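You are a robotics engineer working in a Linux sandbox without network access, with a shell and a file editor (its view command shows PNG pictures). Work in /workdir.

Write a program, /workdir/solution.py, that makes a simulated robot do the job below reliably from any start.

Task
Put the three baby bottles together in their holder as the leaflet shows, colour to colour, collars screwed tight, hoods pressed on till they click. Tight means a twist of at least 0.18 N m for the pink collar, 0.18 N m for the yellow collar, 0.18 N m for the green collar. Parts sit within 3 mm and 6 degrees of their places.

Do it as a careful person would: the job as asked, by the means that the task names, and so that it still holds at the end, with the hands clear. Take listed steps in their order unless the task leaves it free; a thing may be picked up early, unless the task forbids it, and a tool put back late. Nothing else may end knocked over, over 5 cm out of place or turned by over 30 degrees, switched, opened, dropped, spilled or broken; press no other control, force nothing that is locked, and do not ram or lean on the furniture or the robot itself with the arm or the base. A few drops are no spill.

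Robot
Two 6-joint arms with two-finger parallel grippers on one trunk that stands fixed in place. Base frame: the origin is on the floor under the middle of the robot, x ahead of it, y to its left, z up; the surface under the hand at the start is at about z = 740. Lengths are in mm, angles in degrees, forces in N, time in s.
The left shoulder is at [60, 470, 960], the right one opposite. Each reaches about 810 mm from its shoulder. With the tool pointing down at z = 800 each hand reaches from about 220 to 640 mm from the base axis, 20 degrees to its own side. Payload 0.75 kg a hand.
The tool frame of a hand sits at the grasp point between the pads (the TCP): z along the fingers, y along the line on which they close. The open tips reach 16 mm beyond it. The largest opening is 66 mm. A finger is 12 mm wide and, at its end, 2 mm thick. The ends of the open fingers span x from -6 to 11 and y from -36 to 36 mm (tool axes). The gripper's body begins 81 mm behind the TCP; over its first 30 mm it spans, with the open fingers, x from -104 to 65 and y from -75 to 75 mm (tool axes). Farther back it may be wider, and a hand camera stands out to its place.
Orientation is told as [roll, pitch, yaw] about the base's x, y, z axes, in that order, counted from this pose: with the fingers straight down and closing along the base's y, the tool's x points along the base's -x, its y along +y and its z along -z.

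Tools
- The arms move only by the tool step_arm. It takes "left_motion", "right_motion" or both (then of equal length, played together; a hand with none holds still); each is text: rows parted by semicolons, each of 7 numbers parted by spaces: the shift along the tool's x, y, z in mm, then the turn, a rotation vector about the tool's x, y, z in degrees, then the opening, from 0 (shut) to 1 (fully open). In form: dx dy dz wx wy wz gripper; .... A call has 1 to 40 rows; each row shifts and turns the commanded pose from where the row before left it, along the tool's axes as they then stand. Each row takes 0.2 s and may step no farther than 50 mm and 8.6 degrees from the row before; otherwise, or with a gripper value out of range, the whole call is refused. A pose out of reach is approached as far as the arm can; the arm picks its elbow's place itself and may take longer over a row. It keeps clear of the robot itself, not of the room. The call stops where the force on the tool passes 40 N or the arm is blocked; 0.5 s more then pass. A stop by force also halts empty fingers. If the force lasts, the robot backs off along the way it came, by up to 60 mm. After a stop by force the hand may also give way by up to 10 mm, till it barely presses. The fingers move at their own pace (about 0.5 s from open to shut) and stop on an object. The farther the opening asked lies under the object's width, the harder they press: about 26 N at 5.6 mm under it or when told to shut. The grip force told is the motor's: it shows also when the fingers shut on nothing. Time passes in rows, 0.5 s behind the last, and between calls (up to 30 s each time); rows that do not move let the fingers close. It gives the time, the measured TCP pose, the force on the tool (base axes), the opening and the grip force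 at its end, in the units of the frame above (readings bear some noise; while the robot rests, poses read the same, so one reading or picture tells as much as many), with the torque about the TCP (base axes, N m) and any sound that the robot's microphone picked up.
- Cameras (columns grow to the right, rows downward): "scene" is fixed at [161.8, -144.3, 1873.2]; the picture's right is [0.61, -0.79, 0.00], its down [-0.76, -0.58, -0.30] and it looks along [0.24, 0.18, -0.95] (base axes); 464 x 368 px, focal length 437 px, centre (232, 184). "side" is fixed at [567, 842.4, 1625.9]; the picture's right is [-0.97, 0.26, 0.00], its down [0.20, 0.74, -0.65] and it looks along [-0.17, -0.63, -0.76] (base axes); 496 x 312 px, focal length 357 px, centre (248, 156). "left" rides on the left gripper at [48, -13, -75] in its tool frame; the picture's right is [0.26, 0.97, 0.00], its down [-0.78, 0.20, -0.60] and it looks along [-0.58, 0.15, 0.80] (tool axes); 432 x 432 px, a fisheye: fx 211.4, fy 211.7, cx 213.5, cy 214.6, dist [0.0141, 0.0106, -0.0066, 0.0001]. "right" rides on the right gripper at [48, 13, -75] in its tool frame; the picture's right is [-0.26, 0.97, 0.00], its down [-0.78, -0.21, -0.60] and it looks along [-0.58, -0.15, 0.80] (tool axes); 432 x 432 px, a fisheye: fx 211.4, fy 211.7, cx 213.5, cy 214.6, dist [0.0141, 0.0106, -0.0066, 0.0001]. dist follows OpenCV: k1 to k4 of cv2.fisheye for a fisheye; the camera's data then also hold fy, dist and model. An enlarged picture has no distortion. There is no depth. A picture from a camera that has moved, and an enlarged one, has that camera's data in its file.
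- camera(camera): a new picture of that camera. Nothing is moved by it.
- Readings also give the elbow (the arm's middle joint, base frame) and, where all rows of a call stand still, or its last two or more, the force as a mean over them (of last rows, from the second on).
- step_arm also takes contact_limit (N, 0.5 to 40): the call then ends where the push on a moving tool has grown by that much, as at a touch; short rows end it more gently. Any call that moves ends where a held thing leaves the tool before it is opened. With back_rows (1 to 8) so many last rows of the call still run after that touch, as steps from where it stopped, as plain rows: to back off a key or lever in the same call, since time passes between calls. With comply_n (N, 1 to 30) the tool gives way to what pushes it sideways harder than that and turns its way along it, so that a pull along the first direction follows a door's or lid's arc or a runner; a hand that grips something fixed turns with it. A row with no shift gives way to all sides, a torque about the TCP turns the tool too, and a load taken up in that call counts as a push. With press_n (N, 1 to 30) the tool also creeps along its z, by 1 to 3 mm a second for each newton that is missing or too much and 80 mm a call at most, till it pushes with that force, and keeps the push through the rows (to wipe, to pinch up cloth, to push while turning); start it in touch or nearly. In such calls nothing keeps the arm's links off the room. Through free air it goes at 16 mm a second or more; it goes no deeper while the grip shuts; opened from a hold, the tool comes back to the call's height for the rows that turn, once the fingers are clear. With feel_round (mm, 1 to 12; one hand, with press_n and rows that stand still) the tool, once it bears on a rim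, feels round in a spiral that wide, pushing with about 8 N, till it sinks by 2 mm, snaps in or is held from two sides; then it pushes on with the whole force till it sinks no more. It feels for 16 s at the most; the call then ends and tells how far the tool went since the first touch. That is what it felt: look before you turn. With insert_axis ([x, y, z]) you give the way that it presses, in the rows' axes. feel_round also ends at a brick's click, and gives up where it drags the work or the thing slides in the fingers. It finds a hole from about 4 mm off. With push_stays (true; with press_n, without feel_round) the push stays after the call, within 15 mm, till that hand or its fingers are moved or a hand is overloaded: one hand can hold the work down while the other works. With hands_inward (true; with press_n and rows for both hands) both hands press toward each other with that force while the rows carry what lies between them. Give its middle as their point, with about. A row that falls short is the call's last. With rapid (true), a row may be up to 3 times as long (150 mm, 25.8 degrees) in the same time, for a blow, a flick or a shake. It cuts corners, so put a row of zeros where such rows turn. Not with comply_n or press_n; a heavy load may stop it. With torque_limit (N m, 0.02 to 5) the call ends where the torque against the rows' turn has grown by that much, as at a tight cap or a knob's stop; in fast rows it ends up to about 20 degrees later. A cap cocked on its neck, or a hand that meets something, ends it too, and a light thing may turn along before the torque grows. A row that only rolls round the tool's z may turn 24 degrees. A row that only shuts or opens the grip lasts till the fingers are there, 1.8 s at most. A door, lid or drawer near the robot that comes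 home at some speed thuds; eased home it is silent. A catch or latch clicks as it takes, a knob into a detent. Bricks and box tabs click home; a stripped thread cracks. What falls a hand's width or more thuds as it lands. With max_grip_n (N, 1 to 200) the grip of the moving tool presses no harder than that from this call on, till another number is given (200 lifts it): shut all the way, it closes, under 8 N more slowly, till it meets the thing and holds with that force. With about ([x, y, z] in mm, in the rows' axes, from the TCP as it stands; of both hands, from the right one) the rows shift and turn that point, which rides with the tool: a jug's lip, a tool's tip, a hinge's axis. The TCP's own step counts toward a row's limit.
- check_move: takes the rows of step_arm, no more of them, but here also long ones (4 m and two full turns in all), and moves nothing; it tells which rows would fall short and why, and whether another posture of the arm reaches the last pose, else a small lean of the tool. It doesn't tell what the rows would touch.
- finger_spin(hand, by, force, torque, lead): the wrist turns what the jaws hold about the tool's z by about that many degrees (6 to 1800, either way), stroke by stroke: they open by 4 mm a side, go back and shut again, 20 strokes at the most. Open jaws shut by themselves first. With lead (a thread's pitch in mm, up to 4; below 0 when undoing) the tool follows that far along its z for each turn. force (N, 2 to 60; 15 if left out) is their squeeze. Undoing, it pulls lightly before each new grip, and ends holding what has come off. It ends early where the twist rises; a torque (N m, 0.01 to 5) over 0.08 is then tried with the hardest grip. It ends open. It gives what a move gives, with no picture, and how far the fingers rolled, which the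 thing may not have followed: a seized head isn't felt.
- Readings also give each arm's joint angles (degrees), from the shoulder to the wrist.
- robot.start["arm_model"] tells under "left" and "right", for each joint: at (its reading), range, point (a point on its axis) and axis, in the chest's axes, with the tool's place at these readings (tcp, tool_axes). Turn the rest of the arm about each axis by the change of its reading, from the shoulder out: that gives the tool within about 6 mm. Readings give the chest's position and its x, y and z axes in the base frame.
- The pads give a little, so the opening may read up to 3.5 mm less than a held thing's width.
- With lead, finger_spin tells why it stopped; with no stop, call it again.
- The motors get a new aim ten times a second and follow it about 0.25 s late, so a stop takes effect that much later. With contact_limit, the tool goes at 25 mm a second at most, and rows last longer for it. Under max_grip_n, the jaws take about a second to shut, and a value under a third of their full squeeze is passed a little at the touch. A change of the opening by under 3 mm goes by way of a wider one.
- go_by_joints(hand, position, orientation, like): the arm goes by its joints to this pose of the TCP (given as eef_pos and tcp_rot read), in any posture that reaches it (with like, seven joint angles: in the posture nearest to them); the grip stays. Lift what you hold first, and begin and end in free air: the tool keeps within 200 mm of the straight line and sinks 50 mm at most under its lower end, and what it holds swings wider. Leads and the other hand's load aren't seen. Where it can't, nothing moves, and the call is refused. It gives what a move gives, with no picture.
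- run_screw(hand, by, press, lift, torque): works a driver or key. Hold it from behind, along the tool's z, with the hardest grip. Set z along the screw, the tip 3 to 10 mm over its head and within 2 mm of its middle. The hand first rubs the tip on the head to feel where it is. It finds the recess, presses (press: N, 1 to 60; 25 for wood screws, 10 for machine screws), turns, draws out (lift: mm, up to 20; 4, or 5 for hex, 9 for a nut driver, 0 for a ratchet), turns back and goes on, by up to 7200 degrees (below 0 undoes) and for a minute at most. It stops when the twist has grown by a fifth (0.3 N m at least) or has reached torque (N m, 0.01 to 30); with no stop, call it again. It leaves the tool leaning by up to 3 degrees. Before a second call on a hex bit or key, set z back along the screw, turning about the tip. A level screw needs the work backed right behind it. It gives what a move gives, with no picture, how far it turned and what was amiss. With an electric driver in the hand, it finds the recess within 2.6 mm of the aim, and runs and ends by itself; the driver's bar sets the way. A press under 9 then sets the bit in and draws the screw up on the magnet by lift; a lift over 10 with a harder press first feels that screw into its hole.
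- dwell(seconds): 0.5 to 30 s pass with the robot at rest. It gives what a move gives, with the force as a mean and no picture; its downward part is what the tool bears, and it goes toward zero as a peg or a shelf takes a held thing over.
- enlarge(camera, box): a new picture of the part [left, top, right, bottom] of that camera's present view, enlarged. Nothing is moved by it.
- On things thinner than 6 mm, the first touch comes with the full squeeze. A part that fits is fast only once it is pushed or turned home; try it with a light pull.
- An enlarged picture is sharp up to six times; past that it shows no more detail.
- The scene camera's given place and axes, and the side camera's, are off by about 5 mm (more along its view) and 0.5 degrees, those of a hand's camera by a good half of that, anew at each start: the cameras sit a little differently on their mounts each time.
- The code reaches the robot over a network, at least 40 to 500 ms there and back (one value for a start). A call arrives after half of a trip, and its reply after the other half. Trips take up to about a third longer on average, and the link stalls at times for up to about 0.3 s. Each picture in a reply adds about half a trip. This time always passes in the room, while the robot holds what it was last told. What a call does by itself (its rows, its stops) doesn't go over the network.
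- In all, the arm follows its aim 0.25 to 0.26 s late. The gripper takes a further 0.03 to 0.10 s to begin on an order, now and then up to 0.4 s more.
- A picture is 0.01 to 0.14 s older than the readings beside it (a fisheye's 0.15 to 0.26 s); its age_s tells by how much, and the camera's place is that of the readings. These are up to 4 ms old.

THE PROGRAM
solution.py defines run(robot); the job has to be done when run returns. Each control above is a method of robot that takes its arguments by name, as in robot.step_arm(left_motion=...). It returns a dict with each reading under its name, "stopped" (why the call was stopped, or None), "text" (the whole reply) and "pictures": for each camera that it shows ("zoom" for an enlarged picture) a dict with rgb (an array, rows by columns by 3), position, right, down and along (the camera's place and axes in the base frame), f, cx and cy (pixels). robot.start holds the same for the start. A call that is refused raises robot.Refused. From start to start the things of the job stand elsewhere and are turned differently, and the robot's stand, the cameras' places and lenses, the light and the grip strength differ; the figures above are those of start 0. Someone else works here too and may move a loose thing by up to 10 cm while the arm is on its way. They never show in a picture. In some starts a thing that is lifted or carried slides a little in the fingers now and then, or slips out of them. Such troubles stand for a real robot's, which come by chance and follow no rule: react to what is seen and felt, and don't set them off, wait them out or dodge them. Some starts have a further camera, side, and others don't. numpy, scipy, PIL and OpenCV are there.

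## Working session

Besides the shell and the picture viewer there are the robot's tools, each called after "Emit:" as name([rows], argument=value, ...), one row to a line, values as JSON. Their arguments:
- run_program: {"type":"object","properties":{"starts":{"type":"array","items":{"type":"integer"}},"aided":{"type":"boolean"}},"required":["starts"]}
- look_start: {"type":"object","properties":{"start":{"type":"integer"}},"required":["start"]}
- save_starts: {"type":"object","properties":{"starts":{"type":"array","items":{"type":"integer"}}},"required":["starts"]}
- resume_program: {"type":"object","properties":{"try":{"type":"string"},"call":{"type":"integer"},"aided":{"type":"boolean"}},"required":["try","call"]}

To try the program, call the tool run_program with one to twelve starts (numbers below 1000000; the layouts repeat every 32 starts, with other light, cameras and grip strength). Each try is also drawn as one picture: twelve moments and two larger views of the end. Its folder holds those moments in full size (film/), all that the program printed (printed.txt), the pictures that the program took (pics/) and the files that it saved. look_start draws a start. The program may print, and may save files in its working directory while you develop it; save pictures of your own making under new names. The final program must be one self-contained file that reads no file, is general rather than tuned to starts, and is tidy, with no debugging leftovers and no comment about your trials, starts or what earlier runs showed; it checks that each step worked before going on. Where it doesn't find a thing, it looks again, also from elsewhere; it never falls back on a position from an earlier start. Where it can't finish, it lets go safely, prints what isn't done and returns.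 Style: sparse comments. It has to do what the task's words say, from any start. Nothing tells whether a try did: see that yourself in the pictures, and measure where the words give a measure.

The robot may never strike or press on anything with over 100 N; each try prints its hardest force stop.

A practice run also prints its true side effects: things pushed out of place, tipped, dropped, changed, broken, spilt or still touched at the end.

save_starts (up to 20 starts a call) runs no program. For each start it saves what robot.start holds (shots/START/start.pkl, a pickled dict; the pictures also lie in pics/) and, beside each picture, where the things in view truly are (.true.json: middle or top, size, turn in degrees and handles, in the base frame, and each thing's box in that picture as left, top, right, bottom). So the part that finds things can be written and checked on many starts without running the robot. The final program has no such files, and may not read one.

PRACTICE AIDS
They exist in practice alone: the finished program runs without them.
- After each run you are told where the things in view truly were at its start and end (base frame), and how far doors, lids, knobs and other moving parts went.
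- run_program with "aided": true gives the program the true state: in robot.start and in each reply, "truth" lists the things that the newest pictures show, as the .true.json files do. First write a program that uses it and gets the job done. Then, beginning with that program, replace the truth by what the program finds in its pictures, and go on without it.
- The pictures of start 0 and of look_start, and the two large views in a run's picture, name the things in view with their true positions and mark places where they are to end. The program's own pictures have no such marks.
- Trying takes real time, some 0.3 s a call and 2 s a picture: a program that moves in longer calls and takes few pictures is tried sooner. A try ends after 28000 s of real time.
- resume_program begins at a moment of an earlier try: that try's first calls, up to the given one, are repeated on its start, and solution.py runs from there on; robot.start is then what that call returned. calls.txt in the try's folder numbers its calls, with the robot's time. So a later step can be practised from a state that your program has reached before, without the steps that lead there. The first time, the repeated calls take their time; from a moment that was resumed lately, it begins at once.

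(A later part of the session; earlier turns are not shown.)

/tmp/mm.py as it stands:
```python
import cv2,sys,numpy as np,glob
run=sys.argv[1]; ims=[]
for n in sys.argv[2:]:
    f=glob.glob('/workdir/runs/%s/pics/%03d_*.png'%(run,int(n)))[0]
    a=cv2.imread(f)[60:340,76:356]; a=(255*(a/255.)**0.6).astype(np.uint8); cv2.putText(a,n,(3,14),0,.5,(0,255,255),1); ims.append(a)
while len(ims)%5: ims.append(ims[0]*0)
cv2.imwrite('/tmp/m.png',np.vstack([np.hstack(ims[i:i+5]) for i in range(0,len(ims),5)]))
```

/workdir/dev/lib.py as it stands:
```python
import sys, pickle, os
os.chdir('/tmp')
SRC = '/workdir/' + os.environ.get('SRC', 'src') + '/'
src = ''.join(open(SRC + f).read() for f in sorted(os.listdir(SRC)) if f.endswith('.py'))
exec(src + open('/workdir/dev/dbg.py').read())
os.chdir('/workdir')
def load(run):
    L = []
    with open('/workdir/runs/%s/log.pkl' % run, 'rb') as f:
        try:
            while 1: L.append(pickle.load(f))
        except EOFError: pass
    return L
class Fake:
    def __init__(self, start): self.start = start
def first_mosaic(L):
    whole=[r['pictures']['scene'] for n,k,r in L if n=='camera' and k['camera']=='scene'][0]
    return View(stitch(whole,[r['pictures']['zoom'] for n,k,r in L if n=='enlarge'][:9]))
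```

```bash
cd /workdir && cat src/d_world.py
```

```text
# ---------------------------------------------------------------- what stands where

# Ways in which a part may have moved between the pads: along the tool's x and z, and round its y.
SLIDES = ((0, 0, 0), (4, 0, 0), (-4, 0, 0), (0, 6, 0), (0, -6, 0), (0, 0, 10), (0, 0, -10), (0, 0, 20), (0, 0, -20))


class Part(Solid):
    """A solid whose place is part of the estimate; it is lost, loose, held or fitted."""

    def __init__(self, estimate, kind, colour=None):
        self.estimate, self.index = estimate, estimate.add(0, [1, 1, 1])
        super().__init__(kind, colour, np.zeros(3))
        self.state, self.examined, self.votes = 'lost', False, np.zeros(3)
        self.missed, self.stopovers, self.to_turn = 0, 0, 0.0

    @property
    def p(self):
        return self.estimate.x[self.index]

    @p.setter
    def p(self, value):
        self.estimate.x[self.index] = value

    def put(self, solid, sigma, state='loose'):
        self.R, self.state = solid.R, state
        self.estimate.reset(self.index, solid.p, sigma)

    def __str__(self):
        return ' '.join(filter(None, (self.colour, self.kind)))


class FixedCamera:
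    def __init__(self, picture, estimate):
        view = View(picture)
        self.p, self.R = view.p, view.R
        self.index = estimate.add(0, [6, 6, 9, 0.5, 0.5, 0.5])

    def camera(self, k):
        return self.p + k[:3], turn(k[3:]) @ self.R, np.eye(6)

    def doubt(self):
        return 0.5


def cell_of(X):
    return tuple(np.clip((X[..., k] - AREA[0, 0, k]) / CELL + 0.5, 0, AREA.shape[k] - 1).astype(int) for k in (0, 1))


def widened(height, radius):
    return cv2.dilate(height, (disc(radius) > 0).astype(np.uint8))


def bare_table(view):
    """1 where the picture shows wood, and a little for the sheen that merges into it without an edge."""
    rgb = cv2.blur(view.rgb, (3, 3))
    wood, grey = likeness(rgb, 'wood'), rgb.mean(2)
    regions, count = ndimage.label(cv2.morphologyEx(grey, cv2.MORPH_GRADIENT, np.ones((3, 3))) < 0.1 * (grey + 0.1))
    share = np.r_[0, ndimage.mean(wood, regions, np.arange(1, count + 1))]
    return np.maximum(wood, 0.45 * (share > 0.2)[regions]).astype(np.float32)


class Clutter:
    """Unknown things on the table: the columns in front of which most pictures show no bare wood."""
    LEVELS = np.array([5, 16, 35, 55, 70, 100, 150, 220, 330])

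    def __init__(self):
        self.points = AREA[::2, ::2] + UP * (TABLE + self.LEVELS[:-1, None, None, None])
        self.covered, self.seen = np.zeros((2, *self.points.shape[:3]), np.float32)

    def add(self, view, known, plate):
        bare = bare_table(view)
        free = ((view.blind == 0) & ~silhouette(view, known + plate, 2)).astype(np.float32)
        for k, points in enumerate(self.points):
            uv = view.project(points)
            weight = sample(free, uv) * view.sees(uv) * ramp(view.pixel_size(points), 3.5, 1.5)
            self.covered[k] += weight * (1 - sample(bare, uv))
            self.seen[k] += weight
        for solid in known + plate:
            if solid.p[2] < TABLE + 5:
                self.covered[:, norm((self.points[0] - solid.middle)[..., :2]) < solid.shape.radius + 8] = 0

    def height(self):
        filled = [cv2.morphologyEx(cv2.medianBlur(level.astype(np.uint8), 3), cv2.MORPH_CLOSE, np.ones((7, 7), np.uint8))
                  for level in self.covered > 0.75 * self.seen + 0.05]
        count = np.cumprod(filled, 0).sum(0)
        height = (TABLE + self.LEVELS[count] * (count > 0)).astype(np.float32)
        return cv2.resize(height, AREA.shape[1::-1], interpolation=cv2.INTER_NEAREST)


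class Ground:
    """Heights of all that stands on the table, for a hand that comes from above."""

    def __init__(self, solids, clutter):
        height = np.full(AREA.shape[:2], TABLE, np.float32)
        for solid in solids:
            X = solid.skin()
            np.maximum.at(height, cell_of(X), X[:, 2])
        self.tight, self.near, self.wide = (widened(height, radius) for radius in (2.5, 8, 22))
        self.clutter, self.near_clutter = clutter, widened(clutter, 12)

    @staticmethod
    def depth(height, X):
        """How far the lowest of each set of points lies under the heights."""
        return (height[cell_of(X)] - X[..., 2]).max(-1)

    def cost(self, X):
        tight, near, wide, clutter, near_clutter = (
            self.depth(height, X) for height in (self.tight, self.near, self.wide, self.clutter, self.near_clutter))
        buried = np.maximum(self.clutter[cell_of(X)] - X[..., 2], 0).mean(-1)
        return (100 * ramp(tight, -1.5, 2) + 4 * ramp(near, -2, 6) + ramp(wide, -2, 15)
                + 24 * ramp(clutter, 0, 70) + 22 * ramp(buried, 0, 10) + 6 * ramp(near_clutter, 0, 60))


class World:
    def __init__(self, robot):
        self.robot, self.estimate, self.clutter, self.refuted = robot, Filter(), Clutter(), []
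        self.arms = [Arm(robot, side, self.estimate) for side in ('left', 'right')]
        self.scene = FixedCamera(robot.start['pictures']['scene'], self.estimate)
        self.stacks = [[Part(self.estimate, 'ring', colour)] for colour in COLOURS]
        self.parts = [stack[0] for stack in self.stacks]
        self.parts += [Part(self.estimate, kind, colour if kind in ('collar', 'hood') else None)
                       for kind in ORDER for colour in COLOURS]

    def having(self, *states):
        return [part for part in self.parts if part.state in states]

    def standing(self):
        return self.having('loose', 'fitted')

    def lose(self, part):
        part.state = 'lost'
        self.refuted.append(part.at(part.p))

    def plate(self):
        """The holder's base, as discs along its length and at its corners."""
        rings = [stack[0].p * [1, 1, 0] + UP * TABLE for stack in self.stacks if stack[0].state == 'fitted']
        if not rings:
            return []
        centre, along = np.mean(rings, 0), unit(max((a - b for a in rings for b in rings), key=norm))
        return [Solid('plate', None, centre + along * a + np.cross(UP, along) * b)
                for a in np.linspace(-115, 115, 9) for b in (-28, 28)]

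    def ground(self, without=(), added=()):
        solids = [part for part in self.standing() if part not in without]
        return Ground(solids + self.plate() + list(added), self.clutter.height())

    def finished(self):
        """The bottles as they will stand in the end."""
        return [Solid(kind, None, stack[0].p + UP * SEATS[kind].height)
                for stack in self.stacks for kind in ('bottle', 'hood')]

    def loosen(self, parts, together, each=0.0):
        """Admit that these parts may have been pushed sideways."""
        if parts:
            level = np.eye(3)[:2]
            ways = np.vstack([np.tile(level * together, len(parts)), block_diag(*[level * each] * len(parts))])
            self.estimate.loosen(np.concatenate([part.index for part in parts]), ways)

    def place_view(self, view, source):
        view.p, view.R, _ = source.camera(self.estimate.x[source.index])

    def find_fingers(self, arm, view):
        """Calibrate the camera's place on the gripper by the fingertips in its picture."""
        estimate, index = self.estimate, arm.index[14:20]
        before, information = estimate.x.copy(), np.linalg.inv(estimate.P)
        for reach in FAR_REACHES:
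            self.place_view(view, arm)
            p, R = arm.pose()
            rows = (finger_edges(arm.width).reshape(-1, 3) @ R.T).reshape(-1, 9) + np.r_[p, np.zeros(6)]
            X, uv, n = view.contour(rows)
            offset, strength, slope = view.edges(X, uv, n, 'black', reach)
            J = np.zeros((len(X), len(before)))
            J[:, index] = -np.c_[slope @ R, np.radians(np.cross(X - view.p, slope)) @ R]
            x, H, misfit = robust_step(J, offset, strength * 0.5, information, information @ (before - estimate.x), reach)
            estimate.x += x
        support = np.mean(strength * (np.abs(misfit) < 1.2))
        note('fingers', arm.side, round(support, 2), np.round(estimate.x[index], 2))  #DBG
        if support > 0.55:
            estimate.P = np.linalg.inv(H)
        else:
            estimate.x[:] = before
        return support > 0.55

    def rough_turn(self, view, parts):
        """The turn of the camera that best lays the coloured parts over their colours."""
        spots = {'ring': (31, 37), 'collar': (19, 24), 'hood': (15, 35), 'vent': (13, 62)}
        best = np.zeros(3)
        around = heading(np.arange(0, 360, 45))
        marks = [(part.tint, part.p + (around * spots[part.kind][0] + UP * spots[part.kind][1]) @ part.R.T)
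                 for part in parts if part.kind in spots]
        maps = {tint: cv2.GaussianBlur(likeness(view.rgb, tint), (0, 0), 2) for tint, _ in marks}
        for step, count in ((1.5, 6), (0.5, 3)):
            turns = best + step * np.array(list(itertools.product(range(-count, count + 1), repeat=3)))
            back, score = turn(-turns), -0.01 * norm(turns) ** 2
            for tint, X in marks:
                uv = view.project(np.einsum('kij,nj->kni', back, X - view.p) + view.p)
                score = score + sample(maps[tint], uv).sum(1)
            best = turns[np.argmax(score)]
        return best

    def adjust(self, view, source, parts, others, reaches, first_turn):
        """Fit the estimate to the parts' edges in one picture; gives the information and each part's support."""
        estimate, size = self.estimate, len(self.estimate.x)
        before = estimate.x.copy()
        information = np.zeros((size + 6 + len(parts),) * 2)
        information[:size, :size] = np.linalg.inv(estimate.P)
        extra = np.arange(size, len(information))
        play = CAMERA_PLAY if isinstance(source, Arm) else CAMERA_PLAY / 4
        information[extra, extra] = 1 / np.r_[play, np.full(len(parts), 0.3)] ** 2
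        wobble = np.r_[np.zeros(3), first_turn]
        for reach in reaches:
            eye, R, ways = source.camera(estimate.x[source.index])
            view.p, view.R = eye + wobble[:3], turn(wobble[3:]) @ R
            blocks, owners = [], []
            for i, part in enumerate(parts):
                X, uv, n = view.outline(part, others)
                if len(X) >= 12:
                    offset, strength, slope = view.edges(X, uv, n, part.tint, reach, view.is_smooth(part))
                    J = np.zeros((len(X), len(information)))
                    J[:, size:size + 6] = -np.c_[slope, np.radians(np.cross(X - view.p, slope))]
                    J[:, source.index] = J[:, size:size + 6] @ ways
                    J[:, part.index], J[:, size + 6 + i] = slope, 1
                    blocks.append(np.c_[J, offset, strength, strength * point_weight(len(X))])
                    owners += [i] * len(X)
            if not blocks:
                return None, {}
            rows, owners = np.vstack(blocks), np.array(owners)
            pull = information @ np.r_[before - estimate.x, -wobble, np.zeros(len(parts))]
            x, H, misfit = robust_step(rows[:, :-3], rows[:, -3], rows[:, -1], information, pull, reach)
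            estimate.x += x[:size]
            wobble += x[size:size + 6]
        eye, R, _ = source.camera(estimate.x[source.index])
        view.p, view.R = eye + wobble[:3], turn(wobble[3:]) @ R
        on_edge = rows[:, -2] * (np.abs(misfit) < 1.2)
        return H, {parts[i]: on_edge[owners == i].mean() for i in set(owners)}

    def observe(self, view, source, hiding=()):
        """Update the estimate from one picture, and note in it how well it bears out each part."""
        estimate, doubt = self.estimate, source.doubt()
        self.place_view(view, source)
        others = self.standing() + list(hiding)
        parts = [part for part in self.standing() if view.pixel_size(part.middle) < 3.6]
        first_turn = self.rough_turn(view, parts) if doubt > 1.2 else np.zeros(3)
        reaches = (9, 7, 5, 3, 2, 2) if doubt > 0.4 else (6, 4, 2, 2)
        before, view.placed, view.support = estimate.x.copy(), doubt < 0.6, {}
        for _ in range(3):
            H, support = self.adjust(view, source, parts, others, reaches, first_turn)
            view.support.update(support)
            parts = [part for part in support if support[part] > 0.4]
            if len(parts) == len(support) and len(parts) >= (4 if doubt > 1.2 else 1):
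                estimate.P, view.placed = np.linalg.inv(H)[:len(before), :len(before)], True
                break
            estimate.x[:] = before
        else:
            self.place_view(view, source)
        note('seen', round(doubt, 2), view.placed, ' '.join('%s%s:%d' % ((k.colour or ' ')[0], k.kind[0], v * 100) for k, v in view.support.items()))  #DBG

    def in_plain_view(self, view, part, hiding):
        if view.pixel_size(part.middle) > 1.5:
            return False
        whole = part.shape.outline((view.p - part.p) @ part.R, max(1.2, 2.5 * view.pixel_size(part.middle)))
        return len(view.outline(part, self.standing() + hiding)[0]) > 0.6 * len(whole)

    def search(self, view, source, hiding=(), fallen=False, least=0.42):
        """Look for the lost parts in a picture."""
        lost = [part for part in self.having('lost') if part.kind != 'ring']
        wanted = [(part.kind, part.colour) for part in lost]
        found = find_parts(view, wanted, self.standing() + list(hiding), self.refuted, fallen, least)
        for solid in found:
            part = min((part for part in self.having('lost') if (part.kind, part.colour) == (solid.kind, solid.colour)),
                       key=lambda part: norm(part.p - solid.p))
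            part.votes, part.examined, part.shunned, part.stopovers = np.zeros(3), solid.lean < 0.1, (), 0
            part.put(solid, [12, 12, 0.8 if part.examined else 3])
            note('found', part, part.p, round(part.lean))  #DBG
        if found:
            self.observe(view, source, hiding)

    def digest(self, view, source, hiding):
        self.observe(view, source, hiding)
        if not view.placed:
            return
        missed = [part for part in self.having('loose')
                  if view.support.get(part, 1) < 0.25 and self.in_plain_view(view, part, hiding)]
        for part in missed:
            note('missed', part, part.p, part.missed)  #DBG
            part.state, part.missed = 'lost', part.missed + 1
        self.search(view, source, hiding)
        for part in self.parts:
            if part in missed and part.missed < 2:
                part.state = 'loose'
            elif part in missed and part.state == 'lost':
                self.lose(part)
            if view.support.get(part, 0) > 0.4:
                part.missed = 0
        self.clutter.add(view, self.standing() + hiding, self.plate())
        for part in self.having('loose'):
            if part.kind == 'bottle' and view.support.get(part, 0) > 0.4:
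                part.votes += band_votes(view, part, self.standing() + hiding)

    def find_held(self, arm, view):
        """See how the held part lies in the fingers; it may have slid or swung between the pads."""
        last, R, others = arm.load(), arm.pose()[1], self.standing()
        options = dict(pivot=GRIPS[last.kind].height, frame=R)
        pivot = grip_point(last)
        fits = [fit([view], last, others, [1.5, 0.5, 1], [0.7, 1, 0.7], (6, 4, 2, 2), **options)]
        for x, z, swing in SLIDES:
            T = turn(R[:, 1] * swing)
            guess = last.at(pivot + T @ (last.p - pivot) + R @ [x, 0, z], T @ last.R)
            fits.append(fit([view], guess, others, [4, 0.7, 4], [1.5, 6, 1.5], (10, 7, 5, 3, 2, 2), **options))
        # a pose that hides a part of the outline must not gain by that
        lengths = np.array([len(view.outline(solid, others)[0]) + 1 for solid, _ in fits])
        worth = [(support - 0.35) * length / lengths[0] - 0.004 * norm(grip_point(solid) - pivot)
                 - 0.002 * angle(solid.axis, last.axis) for (solid, support), length in zip(fits, lengths)]
        worth[0] += 0.03
        best, support = fits[np.argmax(worth)]
        firm = fits[0]; note('held %.2f %.2f' % (firm[1], support), firm[0].p - last.p, turn_of(align(last.axis, firm[0].axis)), best.p - firm[0].p, turn_of(align(firm[0].axis, best.axis)))  #DBG
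        if support > 0.3:
            arm.set_hold(best)
        return arm.load()

    def look(self, arm):
        view = View(self.robot.camera(camera=arm.side)['pictures'][arm.side])
        arm.knows_fingers = arm.knows_fingers or (not arm.held and self.find_fingers(arm, view))
        self.place_view(view, arm)
        arm.cover(view)
        self.digest(view, arm, [self.find_held(arm, view)] if arm.held else [])
        sketch(view, self.standing() + ([arm.load()] if arm.held else []), arm.side)  #DBG
        return view

    def look_from_above(self):
        """Take in the whole table with the scene camera."""
        whole = self.robot.camera(camera='scene')['pictures']['scene']
        rows, columns = (np.linspace(0, size, TILES + 1).astype(int).tolist() for size in whole['rgb'].shape[:2])
        boxes = [[columns[j], rows[i], columns[j + 1], rows[i + 1]] for i in range(TILES) for j in range(TILES)]
        view = View(stitch(whole, [self.robot.enlarge(camera='scene', box=box)['pictures']['zoom'] for box in boxes]))
        hiding = [arm.load() for arm in self.arms if arm.held]
        self.observe(view, self.scene, hiding)
        self.follow_holder(view, self.scene)
        for part in self.having('loose'):
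            if view.support.get(part, 1) < 0.3:
                part.state = 'lost'
        self.search(view, self.scene, hiding, fallen=True, least=0.3)
        sketch(view, self.standing(), 'scene', 1)  #DBG
        return view

    def follow_holder(self, view, source):
        """Find the holder if it isn't where it was thought to be, and take its bottles along."""
        if all(stack[0].state == 'fitted' and view.support.get(stack[0], 1) > 0.3 for stack in self.stacks):
            return
        for stack, ring in zip(self.stacks, find_holder(view, self.having('loose'))):
            for part in stack:
                part.put(ring if part is stack[0] else part.at(np.r_[ring.p[:2], part.p[2]]), [1, 1, 0.4], 'fitted')
            self.loosen(stack, 12)
        self.observe(view, source)
```

```bash
cd /workdir && python3 /tmp/mm.py 036_start242 235 239 244 255 259 264 279 281 297 307 309 313 318 334 349 359 361 365 369 384
```

```text
(no output)
```

View /tmp/m.png

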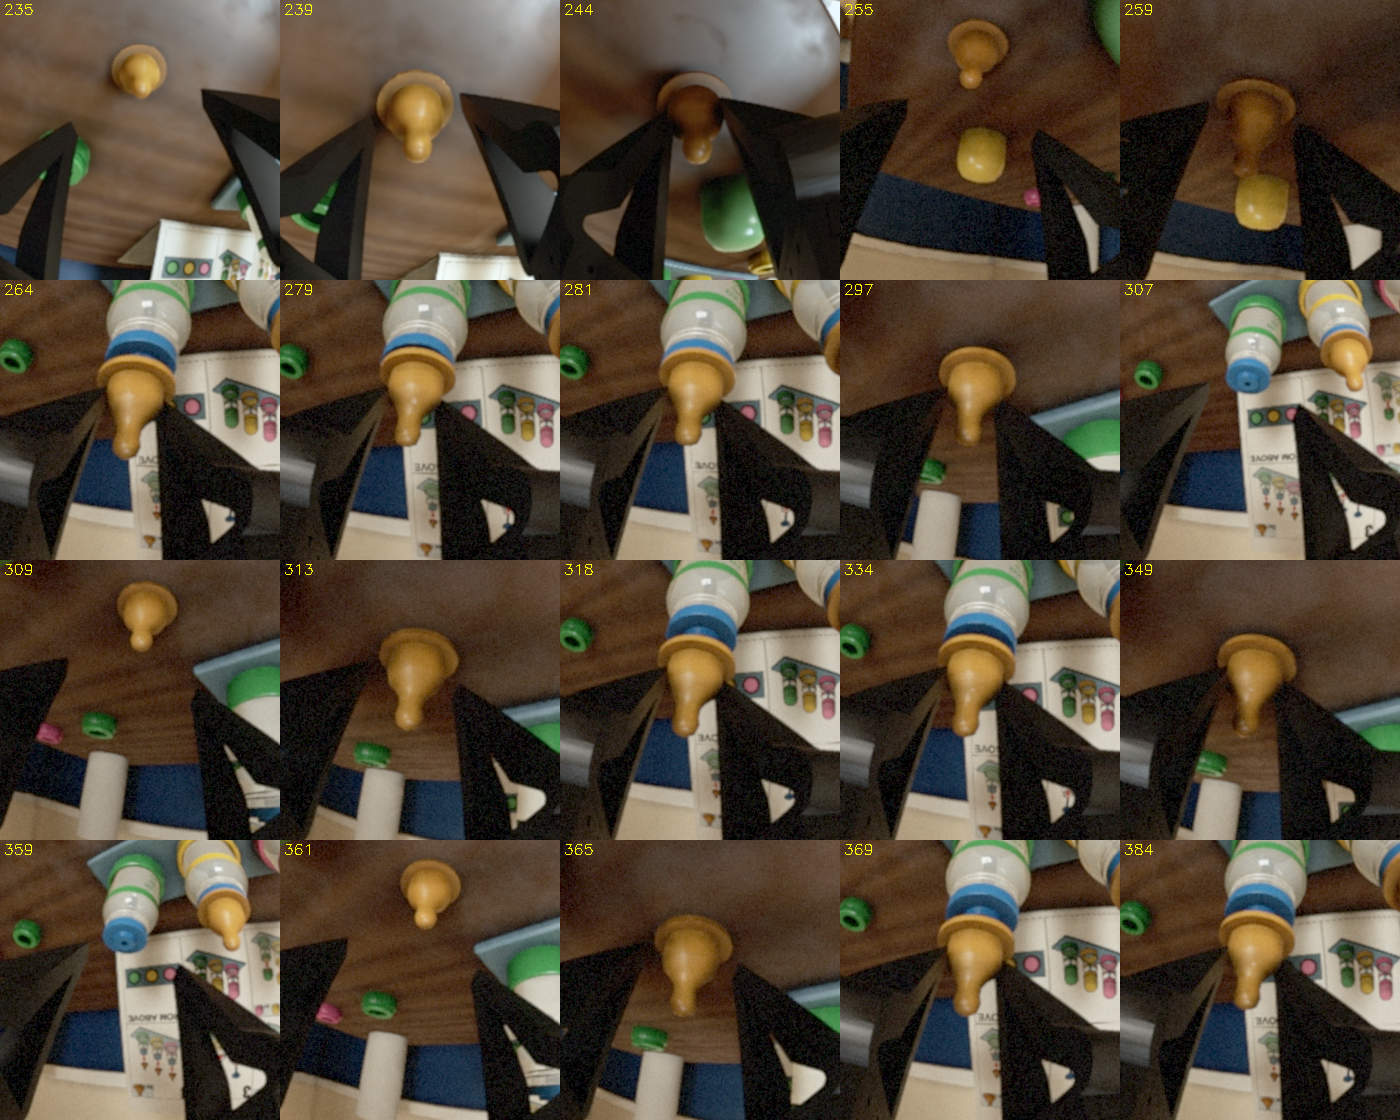

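```bash
cd /workdir && ls dev; cat dev/build.sh; cat src/c_arm.py
```

```text
build.sh
bytilt.py
cal1.pkl
cal1.py
cal2.py
cal3.py
colstat.py
crop.py
dbg.py
det1.py
drift.py
ease.py
ent.py
ent2.py
entry.py
exp1.py
exp2.py
exp3.py
exp4.py
fake.py
final.sh
fing.py
fing2.py
fing3.py
firstfind.py
geo0.py
heldeval.py
heldfits.py
heldlib.py
heldpert.py
heldset.py
joints.py
lib.py
lying.py
main_dbg.py
mont.py
mosaics.py
picplay.py
plot.py
rec.py
replay.py
scores.py
stiff.py
stiff2.py
sub.py
sum.py
surv.py
tight.py
tr.sh
truth.py
turns.py
vieweval.py
viewset.py
x_askew.py
zooms.pkl
#!/bin/bash
# build.sh [experiment file]
cd /workdir
cat src/*.py dev/dbg.py ${1:-dev/main_dbg.py} > solution.py; python3 -m py_compile solution.py


# ---------------------------------------------------------------- arms

UPPER_ARM, FOREARM, HAND, CRANK = 305.9, 300.0, 200.0, 11.31
JOINT_LO = np.array([-150, -95, 24, -100, 10, -168])
JOINT_HI = np.array([150, 70.5, 168, 100, 120, 168])
STIFFNESS = np.array([0.75, 4.63, 3.96, 1.36, 0.65, 0.18])  # N m per degree
ROW_STEP = np.array([4.5, 4.5, 5, 8, 7, 8])
OPEN = 66.0
TIP_X, TIP_Z = 3.2, 15.3
CAMERA_PLAY = np.array([0.35, 0.35, 0.35, 0.08, 0.08, 0.08])


class Trouble(Exception):
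    """A step did not work."""


class Dropped(Trouble):
    """A part has left the fingers."""


class Changed(Exception):
    """Things aren't as a step was planned for."""


def finger_edges(width):
    """Outline rows of both fingertips in the tool frame."""
    rows = []
    for a, b, normal, count in (((7, 0, 15), (-0.7, 0, 15), (0, -1, 1), 6),
                                ((-2.3, 0, 12), (-10.1, 0, -25), (-1, -1, 0), 12),
                                ((8.6, 2.7, 12), (13.4, 12.8, -12), (1, 0, 1), 12)):
        points = np.linspace(a, b, count) + [0, width / 2, 0]
        rows.append(np.c_[points, np.tile(np.r_[np.subtract(b, a), normal], (count, 1))])
    rows = np.vstack(rows)
    return np.vstack([rows, rows * np.tile([1, -1, 1], 3)])


# z, least x, greatest x and thickness along a finger
FINGER = np.array([(15.3, -1.7, 8, 1.5), (5, -3.8, 10, 6), (-8, -6.5, 12.7, 11.5), (-22, -9.5, 15.5, 17),
                   (-40, -13, 21, 25), (-55, -16, 32, 36), (-78, -16, 32, 36)])


def hand_points(width):
    """Points on the fingers, the gripper's body, its camera, its motor and the wrist, in the tool frame."""
    slices = np.vstack([FINGER, (FINGER[1:] + FINGER[:-1]) / 2])
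    points = [(x, side * (width / 2 + t), z) for z, lo, hi, thick in slices
              for x in (lo, (lo + hi) / 2, hi) for t in (0, thick) for side in (1, -1)]
    points += itertools.product(range(-30, 31, 15), range(-75, 76, 15), (-81,))
    points += itertools.product((45, 55, 65), range(-30, 31, 12), (-70,))
    points += itertools.product(range(-104, -40, 15), range(-26, 27, 13), (-93,))
    points += itertools.product((-104, -35, 35, 65), (-30, 0, 30), (-112, -130))
    points += itertools.product((-40, 0, 40), (-40, 0, 40), (-160, -200))
    return np.array(points, float)


class Arm:
    """One arm: its kinematics, its calibration against the cameras, and motion that allows for joint friction."""

    def __init__(self, robot, side, estimate):
        self.robot, self.side, self.estimate = robot, side, estimate
        self.sign = 1 if side == 'left' else -1
        self.shoulder = np.round(np.add(robot.start['arm_model'][side]['point'][1], robot.start['chest position']), -1)
        # joint offsets, sag, base shift and lean, camera shift and turn
        sigma = [1.2, 0.8, 0.8, 3, 2, 3.5] + [0.3, 0.3, 0.2] + [5, 5, 3, 0.3, 0.3] + [3, 3, 3, 0.25, 0.25, 0.25]
        self.index = estimate.add(0, sigma)
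        self.grip, self.held, self.heard, self.knows_fingers = 1.0, None, '', False
        self.read(robot.start)
        self.planned = self.centre = self.command = self.q
        self.slack, self.push = np.zeros(6), None
        picture = View(robot.start['pictures'][side])
        self.mount = np.array([48, -12.5 * self.sign, -75]), self.forward(self.q)[1].T @ picture.R

    # kinematics as the motors read them

    def chain(self, q):
        """Joint axes, points on them, and the tool's pose."""
        base = rot_z(q[0])
        fore = base @ rot_y(q[1] + q[2])
        wrist = fore @ rot_z(q[3]) @ rot_y(q[4])
        elbow = self.shoulder + UPPER_ARM * (base @ rot_y(q[1] + CRANK))[:, 2]
        centre = elbow + FOREARM * fore[:, 2]
        axes = np.array([UP, base[:, 1], base[:, 1], fore[:, 2], wrist[:, 1], wrist[:, 2]])
        points = np.array([self.shoulder, self.shoulder, elbow, centre, centre, centre])
        return axes, points, centre + HAND * wrist[:, 2], wrist @ rot_z(q[5])

    def forward(self, q):
        return self.chain(q)[2:]

    def inverse(self, p, R):
        w = p - HAND * R[..., 2] - self.shoulder
        reach, lean = norm(w), angle(unit(w), UP)
        bend = np.arccos(np.clip((reach ** 2 - UPPER_ARM ** 2 - FOREARM ** 2) / (2 * UPPER_ARM * FOREARM), -1, 1))
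        upper = lean - np.degrees(np.arctan2(FOREARM * np.sin(bend), UPPER_ARM + FOREARM * np.cos(bend)))
        fore = upper + np.degrees(bend)
        M = np.swapaxes(rot_z(bearing(w)) @ rot_y(fore), -1, -2) @ R
        wrist = np.arctan2(M[..., 1, 2], M[..., 0, 2]), np.arccos(M[..., 2, 2]), np.arctan2(M[..., 2, 1], -M[..., 2, 0])
        return np.stack([bearing(w), upper - CRANK, fore - upper + CRANK, *np.degrees(wrist)], -1)

    # kinematics as they truly are

    @staticmethod
    def loads(q):
        upper, fore, hand = np.sin(np.radians([q[..., 1] + CRANK, q[..., 1] + q[..., 2], q[..., 1] + q[..., 2] + q[..., 4]]))
        return np.stack([upper + 0.6 * fore + 0.2 * hand, fore + 0.3 * hand, hand], -1)

    def joint_error(self, q, k):
        error = np.zeros_like(q) + k[:6]
        error[..., [1, 2, 4]] += k[6:9] * self.loads(q)
        return error

    def pose_at(self, q, k=None):
        k = self.estimate.x[self.index] if k is None else k
        p, R = self.forward(q + self.joint_error(q, k))
        lean = turn([k[12], k[13], 0])
        return self.shoulder + k[9:12] + lean @ (p - self.shoulder), lean @ R

    def pose(self):
        return self.pose_at(self.q)

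    def joints_for(self, p, R):
        k = self.estimate.x[self.index]
        lean = turn([k[12], k[13], 0])
        q = self.inverse(self.shoulder + (p - self.shoulder - k[9:12]) @ lean, lean.T @ R)
        return q - self.joint_error(q, k)

    def margin(self, p, R):
        """Degrees left to the nearest joint limit; below zero where the pose is out of reach."""
        q = self.joints_for(p, R)
        return np.minimum(q - JOINT_LO, JOINT_HI - q).min(-1)

    def camera(self, k):
        """The camera's pose, and how it shifts and turns with each calibration entry."""
        p, R = self.pose_at(self.q, k)
        eye = p + R @ (self.mount[0] + k[14:17])
        axes, points, _, _ = self.chain(self.q + self.joint_error(self.q, k))
        joints = np.c_[np.radians(np.cross(axes, eye - points)), axes]
        level, none = np.eye(3)[:2], np.zeros((3, 3))
        ways = np.vstack([joints, joints[[1, 2, 4]] * self.loads(self.q)[:, None], np.c_[np.eye(3), none],
                          np.c_[np.radians(np.cross(level, eye - self.shoulder)), level],
                          np.c_[R.T, none], np.c_[none, R.T]])
        return eye, R @ turn(k[17:20]) @ self.mount[1], ways.T

    def doubt(self):
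        """Degrees by which the camera's direction is uncertain."""
        ways = self.camera(self.estimate.x[self.index])[2][3:]
        return np.sqrt(np.trace(ways @ self.estimate.P[np.ix_(self.index, self.index)] @ ways.T))

    def levers(self, q, point):
        """Millimetres that a point of the tool moves per radian of each joint."""
        axes, points, p, R = self.chain(q + self.joint_error(q, self.estimate.x[self.index]))
        return np.cross(axes, p + R @ point - points)

    def cover(self, view):
        """Mark the pixels that this hand's own fingers hide."""
        p, R = self.pose()
        for side, pair in itertools.product((1, -1), zip(FINGER, FINGER[1:])):
            corners = [(x, side * (self.width / 2 + t), z)
                       for z, lo, hi, thick in pair for x in (lo, hi) for t in (0, thick)]
            hull = cv2.convexHull(np.round(view.project(p + np.array(corners) @ R.T)).astype(np.int32))
            cv2.fillConvexPoly(view.blind, hull, 1)
        view.blind[int(view.c[1] + 0.8 * view.f[1]):] = 1
        view.blind = cv2.dilate(view.blind, np.ones((5, 5), np.uint8))

    def load(self):
        """The held part where it is now."""
        p, R = self.pose()
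        return self.held.at(p + R @ self.hold[0], R @ self.hold[1])

    def set_hold(self, solid):
        p, R = self.pose()
        self.hold = R.T @ (solid.p - p), R.T @ solid.R

    # motion

    def read(self, reply):
        R = Rotation.from_euler('xyz', reply[self.side + '_tcp_rot'], degrees=True).as_matrix() @ DOWN
        self.q = self.inverse(np.array(reply[self.side + '_eef_pos']), R)
        self.width = reply[self.side + '_width']
        self.force = np.array(reply.get(self.side + '_mean force', reply[self.side + '_contact_force']))
        self.torque = np.array(reply[self.side + '_torque'])  #DBG
        self.heard += str(reply.get('heard', ''))
        return reply

    def aim(self, q, slack, push=0.0):
        """The command under which the joints rest at q and push down; slack is the way each last moved."""
        reach = UPPER_ARM * np.sin(np.radians(q[1] + CRANK)) + FOREARM * np.sin(np.radians(q[1] + q[2]))
        sag = np.array([0, 0.21 - 0.00275 * reach, -0.47, 0, 0, 0])
        friction = np.array([0.08, 0.05 + 0.0017 * reach, 0.35, 0.1, 0.19, 0.1])
        bend = -self.levers(q, UP * 12)[:, 2] * push / 1000 / STIFFNESS if push else 0
        return q + sag + slack * friction + bend

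    def send(self, rows, **options):
        text = ';'.join(' '.join('%.3f' % v for v in row) for row in rows)
        stopped = self.read(self.robot.step_arm(**{self.side + '_motion': text}, **options))['stopped']
        if stopped:
            self.planned, self.push = self.q, None
        # the joints wander round a centre, so after a short move only part of a miss is lasting
        lasting = 0.55 + 0.4 * ramp(np.abs(self.planned - self.centre), 0.5, 6) if self.push is None else 1.0
        self.centre = self.planned + lasting * (self.q - self.planned)
        if self.held and self.grip == 0 and self.width < 0.6 * 2 * GRIPS[self.held.kind].radius:
            part, self.held = self.held, None
            part.state = 'lost'
            raise Dropped('the %s slipped out of the fingers' % part)
        return stopped

    def follow(self, path, push=None, rest=0, eased_to=-0.3, **options):
        """Run along joint positions, one a row, in free air or pushing down (N); gives the reason of a stop."""
        if self.push is None:
            self.planned, self.command = self.centre, self.aim(self.centre, self.slack)
        rows, pushes = [], np.zeros(len(path)) + (0 if push is None else push)
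        self.push = None if push is None else pushes[-1]
        for q, force in zip(path, pushes):
            self.slack = np.where(np.abs(q - self.planned) > 0.02, np.sign(q - self.planned), self.slack)
            if force or np.ndim(push):
                self.slack[1:3] = 1 if force else eased_to
            p, R = self.forward(self.command)
            self.planned, self.command = q, self.aim(q, self.slack, force)
            p1, R1 = self.forward(self.command)
            parts = int(max(norm(p1 - p) / 49, norm(turn_of(R.T @ R1)) / 8.5)) + 1
            part = turn_of(R.T @ R1) / parts
            rows += [[*((R @ turn(part * i)).T @ (p1 - p) / parts), *part, self.grip] for i in range(parts)]
        rows += [[0, 0, 0, 0, 0, 0, self.grip]] * rest
        for i in range(0, len(rows), 40):
            stopped = self.send(rows[i:i + 40], **options)
            if stopped:
                return stopped
        return None

    def move(self, path, **options):
        stopped = self.follow(path, **options)
        if stopped:
            raise Trouble('the %s arm was stopped: %s' % (self.side, stopped))

    def press(self, force, rows=4, at=None):
        """Push straight down from where the tool is, or from the joint positions at."""
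        self.planned = self.q if at is None else at
        return self.follow([self.planned] * rows, np.linspace(self.push or 0, force, rows + 1)[1:], rest=3)

    def ease_off(self, slack=-0.3):
        """Take the push away; with more slack left, the tool would rather sink than rise."""
        if self.push is not None:
            self.planned = self.q
            self.follow([self.q] * 4, np.linspace(self.push, 0, 5)[1:], eased_to=slack)

    def line(self, p, R, pace=25.0, start=None):
        """Joint positions along a straight line of the true tool."""
        p0, R0 = start or self.pose()
        swing = turn_of(R @ R0.T)
        s = eased(int(1.4 * max(norm(p - p0) / pace, norm(swing) / 7)) + 1)
        return list(self.joints_for(p0 + s * (p - p0), turn(s * swing) @ R0))

    def shifted(self, offset, pace=25.0):
        p, R = self.pose()
        return self.line(p + offset, R, pace)

    @staticmethod
    def swing(q0, q1):
        return list(q0 + eased(int(1.4 * np.max(np.abs(q1 - q0) / ROW_STEP)) + 1) * (q1 - q0))

    def settle(self, p, R, point, within):
        """Creep until a point of the tool is where the pose puts it; small steps are left to the freer joints."""
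        misses = 0
        for attempt in range(5):
            p1, R1 = self.pose_at(self.centre)
            off, askew = p + R @ point - p1 - R1 @ point, norm(turn_of(R @ R1.T))
            misses = misses + 1 if attempt and norm(off) > 6 else 0
            if misses > (attempt < 4):
                raise Trouble('the %s hand is blocked' % self.side)
            if attempt == 4 or (norm(off * [1, 1, 0.6]) < within and askew < 1.5):
                note('settled', attempt, off, round(askew, 1))  #DBG
                return
            if norm(off) > 3 or askew >= 1.5:
                self.move(self.line(p, R, 6))
                continue
            J = np.radians(self.levers(self.q, point))
            spread = J * np.array([1, 1, 0, 2, 4, 0])[:, None]
            step = spread @ np.linalg.solve(J.T @ spread + np.eye(3), off)
            self.move([self.centre + step * (np.abs(step) * norm(J) > 0.25)])

    def clicked(self):
        return 'snap' in self.heard or 'click' in self.heard

        self.grip = float(np.clip(opening / OPEN, 0, 1))
        self.planned = self.centre if self.push is None else self.planned
        self.send([[0, 0, 0, 0, 0, 0, self.grip]])
```

```bash
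cd /workdir && cat runs/036_start242/pics/264_left.json; python3 /tmp/mm.py 036_start242 412 414 416 418 420 422 427 429 433 435; sed -n 1,200p src/a_geo.py
```

```text
{"position": [525.7, 82.3, 940.5], "right": [0.4221, 0.9048, -0.0568], "down": [0.3849, -0.1221, 0.9149], "along": [0.8208, -0.4081, -0.3997], "f": 211.4, "cx": 213.5, "cy": 214.6, "fy": 211.7, "dist": [0.0141, 0.0106, -0.0066, 0.0001], "model": "fisheye", "age_s": 0.227}"""Assemble three baby bottles in their holder: bottles, vent tubes, teats, collars, hoods."""
import itertools
from collections import Counter, namedtuple
from contextlib import suppress

import cv2
import numpy as np
from scipy import ndimage
from scipy.linalg import block_diag
from scipy.spatial.transform import Rotation

TABLE = 740.0
UP = np.array([0.0, 0.0, 1.0])
DOWN = np.diag([-1.0, 1.0, -1.0])
COLOURS = ('pink', 'yellow', 'green')
ORDER = ('bottle', 'vent', 'teat', 'collar', 'hood')

# Where a part is gripped: height over its foot, radius there, and how far the fingertips reach past that point.
Grip = namedtuple('Grip', 'height radius depth')
GRIPS = {'bottle': Grip(97, 20, 7), 'vent': Grip(60, 19.4, 3.5), 'teat': Grip(10.5, 13.6, 4),
         'collar': Grip(10.5, 27, 6), 'hood': Grip(18, 26.5, 9)}
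# Where it goes: its foot over the table, how far above that it enters and is clear, and the push that seats it.
Seat = namedtuple('Seat', 'height entry clear push')
SEATS = {'bottle': Seat(12, 26, 26, 5), 'vent': Seat(60, 14, 56, 4), 'teat': Seat(124, 5, 8, 3),
         'collar': Seat(111, 15.5, 51, 6), 'hood': Seat(122.5, 7.5, 40, 17)}


# ---------------------------------------------------------------- geometry

def unit(v):
    return v / (np.linalg.norm(v, axis=-1, keepdims=True) + 1e-12)


def norm(v):
    return np.linalg.norm(v, axis=-1)


def ramp(x, lo, hi):
    return np.clip((x - lo) / (hi - lo), 0, 1)


def turn(v):
    """Rotation matrix of a rotation vector in degrees."""
    return Rotation.from_rotvec(np.radians(v).reshape(-1, 3)).as_matrix().reshape(*np.shape(v), 3)


def turn_of(R):
    return np.degrees(Rotation.from_matrix(R).as_rotvec())


def rot_y(a):
    return turn(np.multiply.outer(a, [0.0, 1.0, 0.0]))


def rot_z(a):
    return turn(np.multiply.outer(a, UP))


def angle(a, b):
    return np.degrees(np.arccos(np.clip(np.sum(a * b, -1), -1, 1)))


def align(a, b):
    """The shortest rotation that takes direction a to direction b."""
    axis = np.cross(a, b)
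    if norm(axis) < 1e-6:
        axis = np.cross(a, [0.6, 0.8, 0.0])
    return turn(unit(axis) * angle(a, b))


def heading(a):
    a = np.radians(a)
    return np.stack([np.cos(a), np.sin(a), 0 * a], -1)


def bearing(v):
    return np.degrees(np.arctan2(v[..., 1], v[..., 0]))


def eased(count):
    """Shares of a way, one a row, that start and end gently."""
    return (1 - np.cos(np.pi * np.arange(1, count + 1) / count))[:, None] / 2


class Shape:
    """A solid of revolution; the profile (r, z) runs from the axis outward, up and back, and its wall may bear a band."""

    def __init__(self, profile, band=()):
        self.band = band
        self.profile = p = np.array(profile, float)
        self.sides = np.roll(p, -1, 0) - p
        self.normals = unit(self.sides[:, ::-1] * [1, -1])
        self.radius, self.height = p.max(0)
        self.span = np.hypot(self.radius, self.height / 2)
        mask = np.zeros((int(self.height * 4) + 9, int(self.radius * 4) + 9), np.uint8)
        corners = np.where(p[:, :1] == 0, p - [2, 0], p) + [0, 1]
        cv2.fillPoly(mask, [np.round(corners * 64).astype(np.int32)], 1, shift=4)
        self.mask = cv2.erode(mask, np.ones((3, 3), np.uint8)) > 0
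        self.skin = np.vstack([heading(np.linspace(0, 360, int(3 * r) + 2)) * r + UP * z for a, side in zip(p, self.sides)
                               for r, z in np.linspace(a, a + side, int(norm(side) / 2) + 2)])

    def contains(self, P):
        i = np.clip((P[..., 2] + 1) * 4 + 0.5, 0, self.mask.shape[0] - 1).astype(int)
        j = np.clip(np.hypot(P[..., 0], P[..., 1]) * 4 + 0.5, 0, self.mask.shape[1] - 1).astype(int)
        return self.mask[i, j]

    def outline(self, eye, step):
        """Rows of point, tangent and outward normal along the contours seen from eye."""
        rho, facing = np.hypot(eye[0], eye[1]) + 1e-6, np.arctan2(eye[1], eye[0])
        rows = []
        for (r, z), side, before, n in zip(self.profile, self.sides, np.roll(self.normals, 1, 0), self.normals):
            if r > 0 and before[0] * n[1] > before[1] * n[0]:
                a = np.linspace(0, 2 * np.pi, max(12, int(2 * np.pi * r / step)), endpoint=False)
                sight = np.c_[rho * np.cos(a) - r, np.full(len(a), eye[2] - z)]
                a = a[(sight @ before) * (sight @ n) < 0] + facing
                c, s, one, m = np.cos(a), np.sin(a), np.ones(len(a)), before + n
                rows.append(np.c_[r * c, r * s, z * one, -s, c, 0 * one, m[0] * c, m[0] * s, m[1] * one])
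            count = int(norm(side) / step + 0.5)
            if n[0] > 0.05 and count:
                limb = (n[0] * r - n[1] * (eye[2] - z)) / (n[0] * rho)
                q = [r, z] + side * ((np.arange(count) + 0.5) / count)[:, None]
                for a in facing + np.arccos(limb) * np.array([1, -1]) if abs(limb) < 1 else ():
                    plane = np.array([[np.cos(a), np.sin(a), 0], UP])
                    rows.append(np.c_[q @ plane, np.tile(np.r_[side @ plane, n @ plane], (count, 1))])
        for z, inward in zip(self.band, (1, -1)):
            a = np.arange(-np.pi / 2, np.pi / 2, step / self.radius)
            a = a[np.ptp(self.band) * (rho * np.cos(a) - self.radius) > 0.4 * step * norm(eye - UP * z)] + facing
            around = heading(np.degrees(a))
            rows.append(np.c_[around * self.radius + UP * z, np.cross(UP, around), np.tile(UP * inward, (len(a), 1))])
        return np.vstack(rows)


SHAPES = {
    'ring': Shape([(0, 12), (33, 12), (33, 36.5), (32, 37.8), (29, 37.8), (27.8, 36.2), (27.8, 13), (0, 13)]),
    'plate': Shape([(0, 0), (24, 0), (24, 12), (0, 12)]),
    'bottle': Shape([(0, 0), (25, 0), (27, 2), (27, 75), (25.5, 81), (20.5, 87), (20, 92), (20, 99),
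                     (19.3, 104), (17, 104), (17, 88), (0, 88)], band=(63.5, 74)),
    'vent': Shape([(0, 0), (4.4, 0), (4.4, 39), (14.5, 48), (14.5, 54), (19.4, 54), (19.4, 63), (9, 63),
                   (9, 68), (0, 68)]),
    'teat': Shape([(0, 0), (19.5, 0), (19.5, 2.5), (13.5, 2.5), (13.7, 11), (11.9, 17), (7.9, 21), (5.3, 25),
                   (5.2, 29), (5.7, 33.3), (4.2, 36.8), (0, 38.2)]),
    'collar': Shape([(22, 0), (26.8, 0), (27, 14.5), (25, 17.5), (23, 17.5), (23, 23.5), (21.8, 24.8),
                     (14.6, 24.8), (14.6, 22.5), (22, 22.5)]),
    'hood': Shape([(0, 0), (26.5, 0), (26.5, 28), (24.3, 38.6), (19.2, 45.3), (13.9, 47.4), (8, 48.7), (0, 49)]),
}
RING_PITCH = 88.0


class Solid:
    """A shape with a colour at a pose; p is the middle of its foot."""
    shunned = ()

    def __init__(self, kind, colour, p, R=None):
        self.kind, self.colour, self.shape = kind, colour, SHAPES[kind]
        self.p = np.array(p, float)
        self.R = np.eye(3) if R is None else R

    @property
    def axis(self):
        return self.R[:, 2]

    @property
    def middle(self):
        return self.p + self.axis * self.shape.height / 2

    @property
    def tint(self):
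        return {'bottle': 'white', 'vent': 'blue', 'teat': 'amber'}.get(self.kind, self.colour)

    def at(self, p, R=None):
        return Solid(self.kind, self.colour, p, self.R if R is None else R)

    @property
    def lean(self):
        return angle(self.axis, UP)

    def skin(self, every=1):
        return self.p + self.shape.skin[::every] @ self.R.T

    def hides(self, X, eye):
        span = self.shape.span
        sight = unit(eye - X)
        t = np.sum((self.middle - X) * sight, 1)
        near = (norm(X + t[:, None] * sight - self.middle) < span) & (t > -span)
        if near.any():
            ts = np.maximum(t[near, None] + np.linspace(-span, span, int(span * 1.5)), 1.5)
            near[near] = self.shape.contains((X[near, None] + ts[..., None] * sight[near, None] - self.p) @ self.R).any(1)
        return near
```

```bash
cd /workdir && cat dev/main_dbg.py dev/dbg.py; sed -n 1,60p dev/picplay.py; sed -n 1,40p dev/replay.py
```

```text
def run(robot):
    import traceback
    try:
        Job(Tap(robot)).run()
    except Exception as e:
        note('CRASH', traceback.format_exc())
        print('CRASH', repr(e)[:200])


import pickle, time
LOG = []
_f = open('trace.txt', 'w')
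np.set_printoptions(precision=1, suppress=True, linewidth=200)
def note(*a):
    print('[%d]' % Tap.n, *a, file=_f, flush=True)
class Tap:
    n = 0
    truth = None
    replay = None
    def __init__(self, robot):
        self._r = robot; self.start = robot.start; self.Refused = robot.Refused; self._old = []
        if Tap.replay:
            with open('/workdir/runs/%s/log.pkl' % Tap.replay[0], 'rb') as f:
                self._old = [pickle.load(f) for _ in range(Tap.replay[1] + 1)]
            self.start = self._old.pop(0)[2]
        Tap.truth = self.start.get('truth')
        self._log = open('log.pkl', 'wb'); pickle.dump(('start', {}, self.start), self._log)
    def __getattr__(self, name):
        def call(**k):
            if self._old:
                n0, k0, r = self._old.pop(0); assert n0 == name, (n0, name, Tap.n)
            else:
                r = getattr(self._r, name)(**k)
            Tap.n += 1
            if r.get('truth'): Tap.truth = r['truth']
            pickle.dump((name, k, r), self._log); self._log.flush()
            odd = [l for l in r['text'].split('\n') if not l.startswith(('t:', 'left_', 'right_', 'chest', 'left joints', 'right joints', 'taken', 'stops so far')) and 'it has an f' not in l]
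            if odd: note('  >>', name, ' | '.join(odd))
            return r
        return call
def true_solids(truth=None):
    out = []
    for t in truth or Tap.truth:
        n = t['name']; c = np.array(t['centre'], float); col = n.replace('-', ' ').split()[0]
        if 'holder' in n:
            out += [Solid('ring', col, c - [0, 0, 19] + heading(t['yaw']) * k * RING_PITCH) for col, k in (('pink', -1), ('yellow', 0), ('green', 1))]
            continue
        kind = ([k for k in SHAPES if k in n and k != 'plate'] or [None])[0]
        if kind is None or 'brush' in n or 'rack' in n: continue
        s = Solid(kind, col if col in COLOURS else None, c - UP * SHAPES[kind].height / 2); s.tilt = t['tilt']; s.yaw = t['yaw']; out.append(s)
    for s in out:
        if abs(s.p[2] - TABLE) < 0.8: s.p[2] = TABLE
    return out
def truth_near(p, r=45):
    return ' '.join('%s(%d %d %d y%d t%d)' % (t['name'].split()[-1][:3], *t['centre'][:2], t['foot_top_z'][0], t['yaw'], t['tilt']) for t in Tap.truth or [] if norm(np.array(t['centre'][:2]) - p[:2]) < r)
def sketch(view, solids, name, scale=2):
    if Tap.replay and Tap.n <= Tap.replay[1]: return
    im = cv2.resize((view.rgb[..., ::-1] ** 0.8 * 255).astype(np.uint8), None, fx=scale, fy=scale, interpolation=cv2.INTER_CUBIC)
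    b = cv2.resize(view.blind, None, fx=scale, fy=scale, interpolation=cv2.INTER_NEAREST)
    im[cv2.morphologyEx(b, cv2.MORPH_GRADIENT, np.ones((2, 2))) > 0] = (90, 0, 90)
    for s in solids:
        for u in view.outline(s, solids)[1]:
            cv2.circle(im, tuple(np.round((u + 0.5) * scale - 0.5).astype(int)), 1, (255, 255, 0) if s.kind != 'vent' else (0, 0, 255), -1)
    cv2.imwrite('v%04d_%s.jpg' % (Tap.n, name.replace(' ', '_')), im)
# exec this; serves the pictures of a run without log to a World
exec(open('/workdir/dev/lib.py').read())
import json,glob
sketch_=sketch; sketch=lambda *a:None
class Pics:
    Refused=type("Refused",(Exception,),{})
    def __init__(s,run,n): s.dir='/workdir/runs/%s/pics/'%run; s.start=pickle.load(open('/workdir/shots/%d/start.pkl'%n,'rb')); s.w=World(s)
    def pic(s,n):
        f,=glob.glob(s.dir+'%03d_*.png'%n); return f.split('_')[-1][:-4],dict(json.load(open(f[:-3]+'json')),rgb=cv2.imread(f)[...,::-1].copy())
    def camera(s,**k): s.n+=1; name,p=s.pic(s.n-1); return {'pictures':{name:p}}
    enlarge=camera
    def above(s,n): s.n=n; return s.w.look_from_above()
    def stand(s,n,width=66):
        name,p=s.pic(n); arm=s.w.arms[name=='right']; v=View(p); R=v.R@arm.mount[1].T
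        arm.q=arm.inverse(v.p-R@arm.mount[0],R); arm.width=width; s.n=n; return arm,v
    def look(s,n,width=66): return s.w.look(s.stand(n,width)[0])
    def view(s,n,width=66):
        arm,v=s.stand(n,width); s.w.place_view(v,arm); arm.cover(v); return v
# exec this; replay(run, n) runs the present src on the log's first n calls and gives the Job
exec(open('/workdir/dev/lib.py').read())
class End(BaseException): pass
class Log:
    Refused=type("Refused",(Exception,),{})
    def __init__(s,L,n): s.start=L[0][2]; s.L=L[1:n+1]
    def __getattr__(s,name):
        def call(**k):
            if not s.L or s.L[0][0]!=name: raise End
            Tap.n+=1; r=s.L.pop(0)[2]; Tap.truth=r.get('truth') or Tap.truth; return r
        return call
_sketch=sketch; sketch=lambda *a:None
def replay(run,n):
    Tap.n=0; job=Job(Log(load(run),n))
    try: job.run()
    except End: pass
    print('replayed to',Tap.n); return job
def ground_picture(w):
    g=w.ground(); return np.dstack([g.clutter-740,(g.clutter-740)*3,(g.tight-740)*3]).clip(0,255)[::-1,::-1].astype(np.uint8)
```

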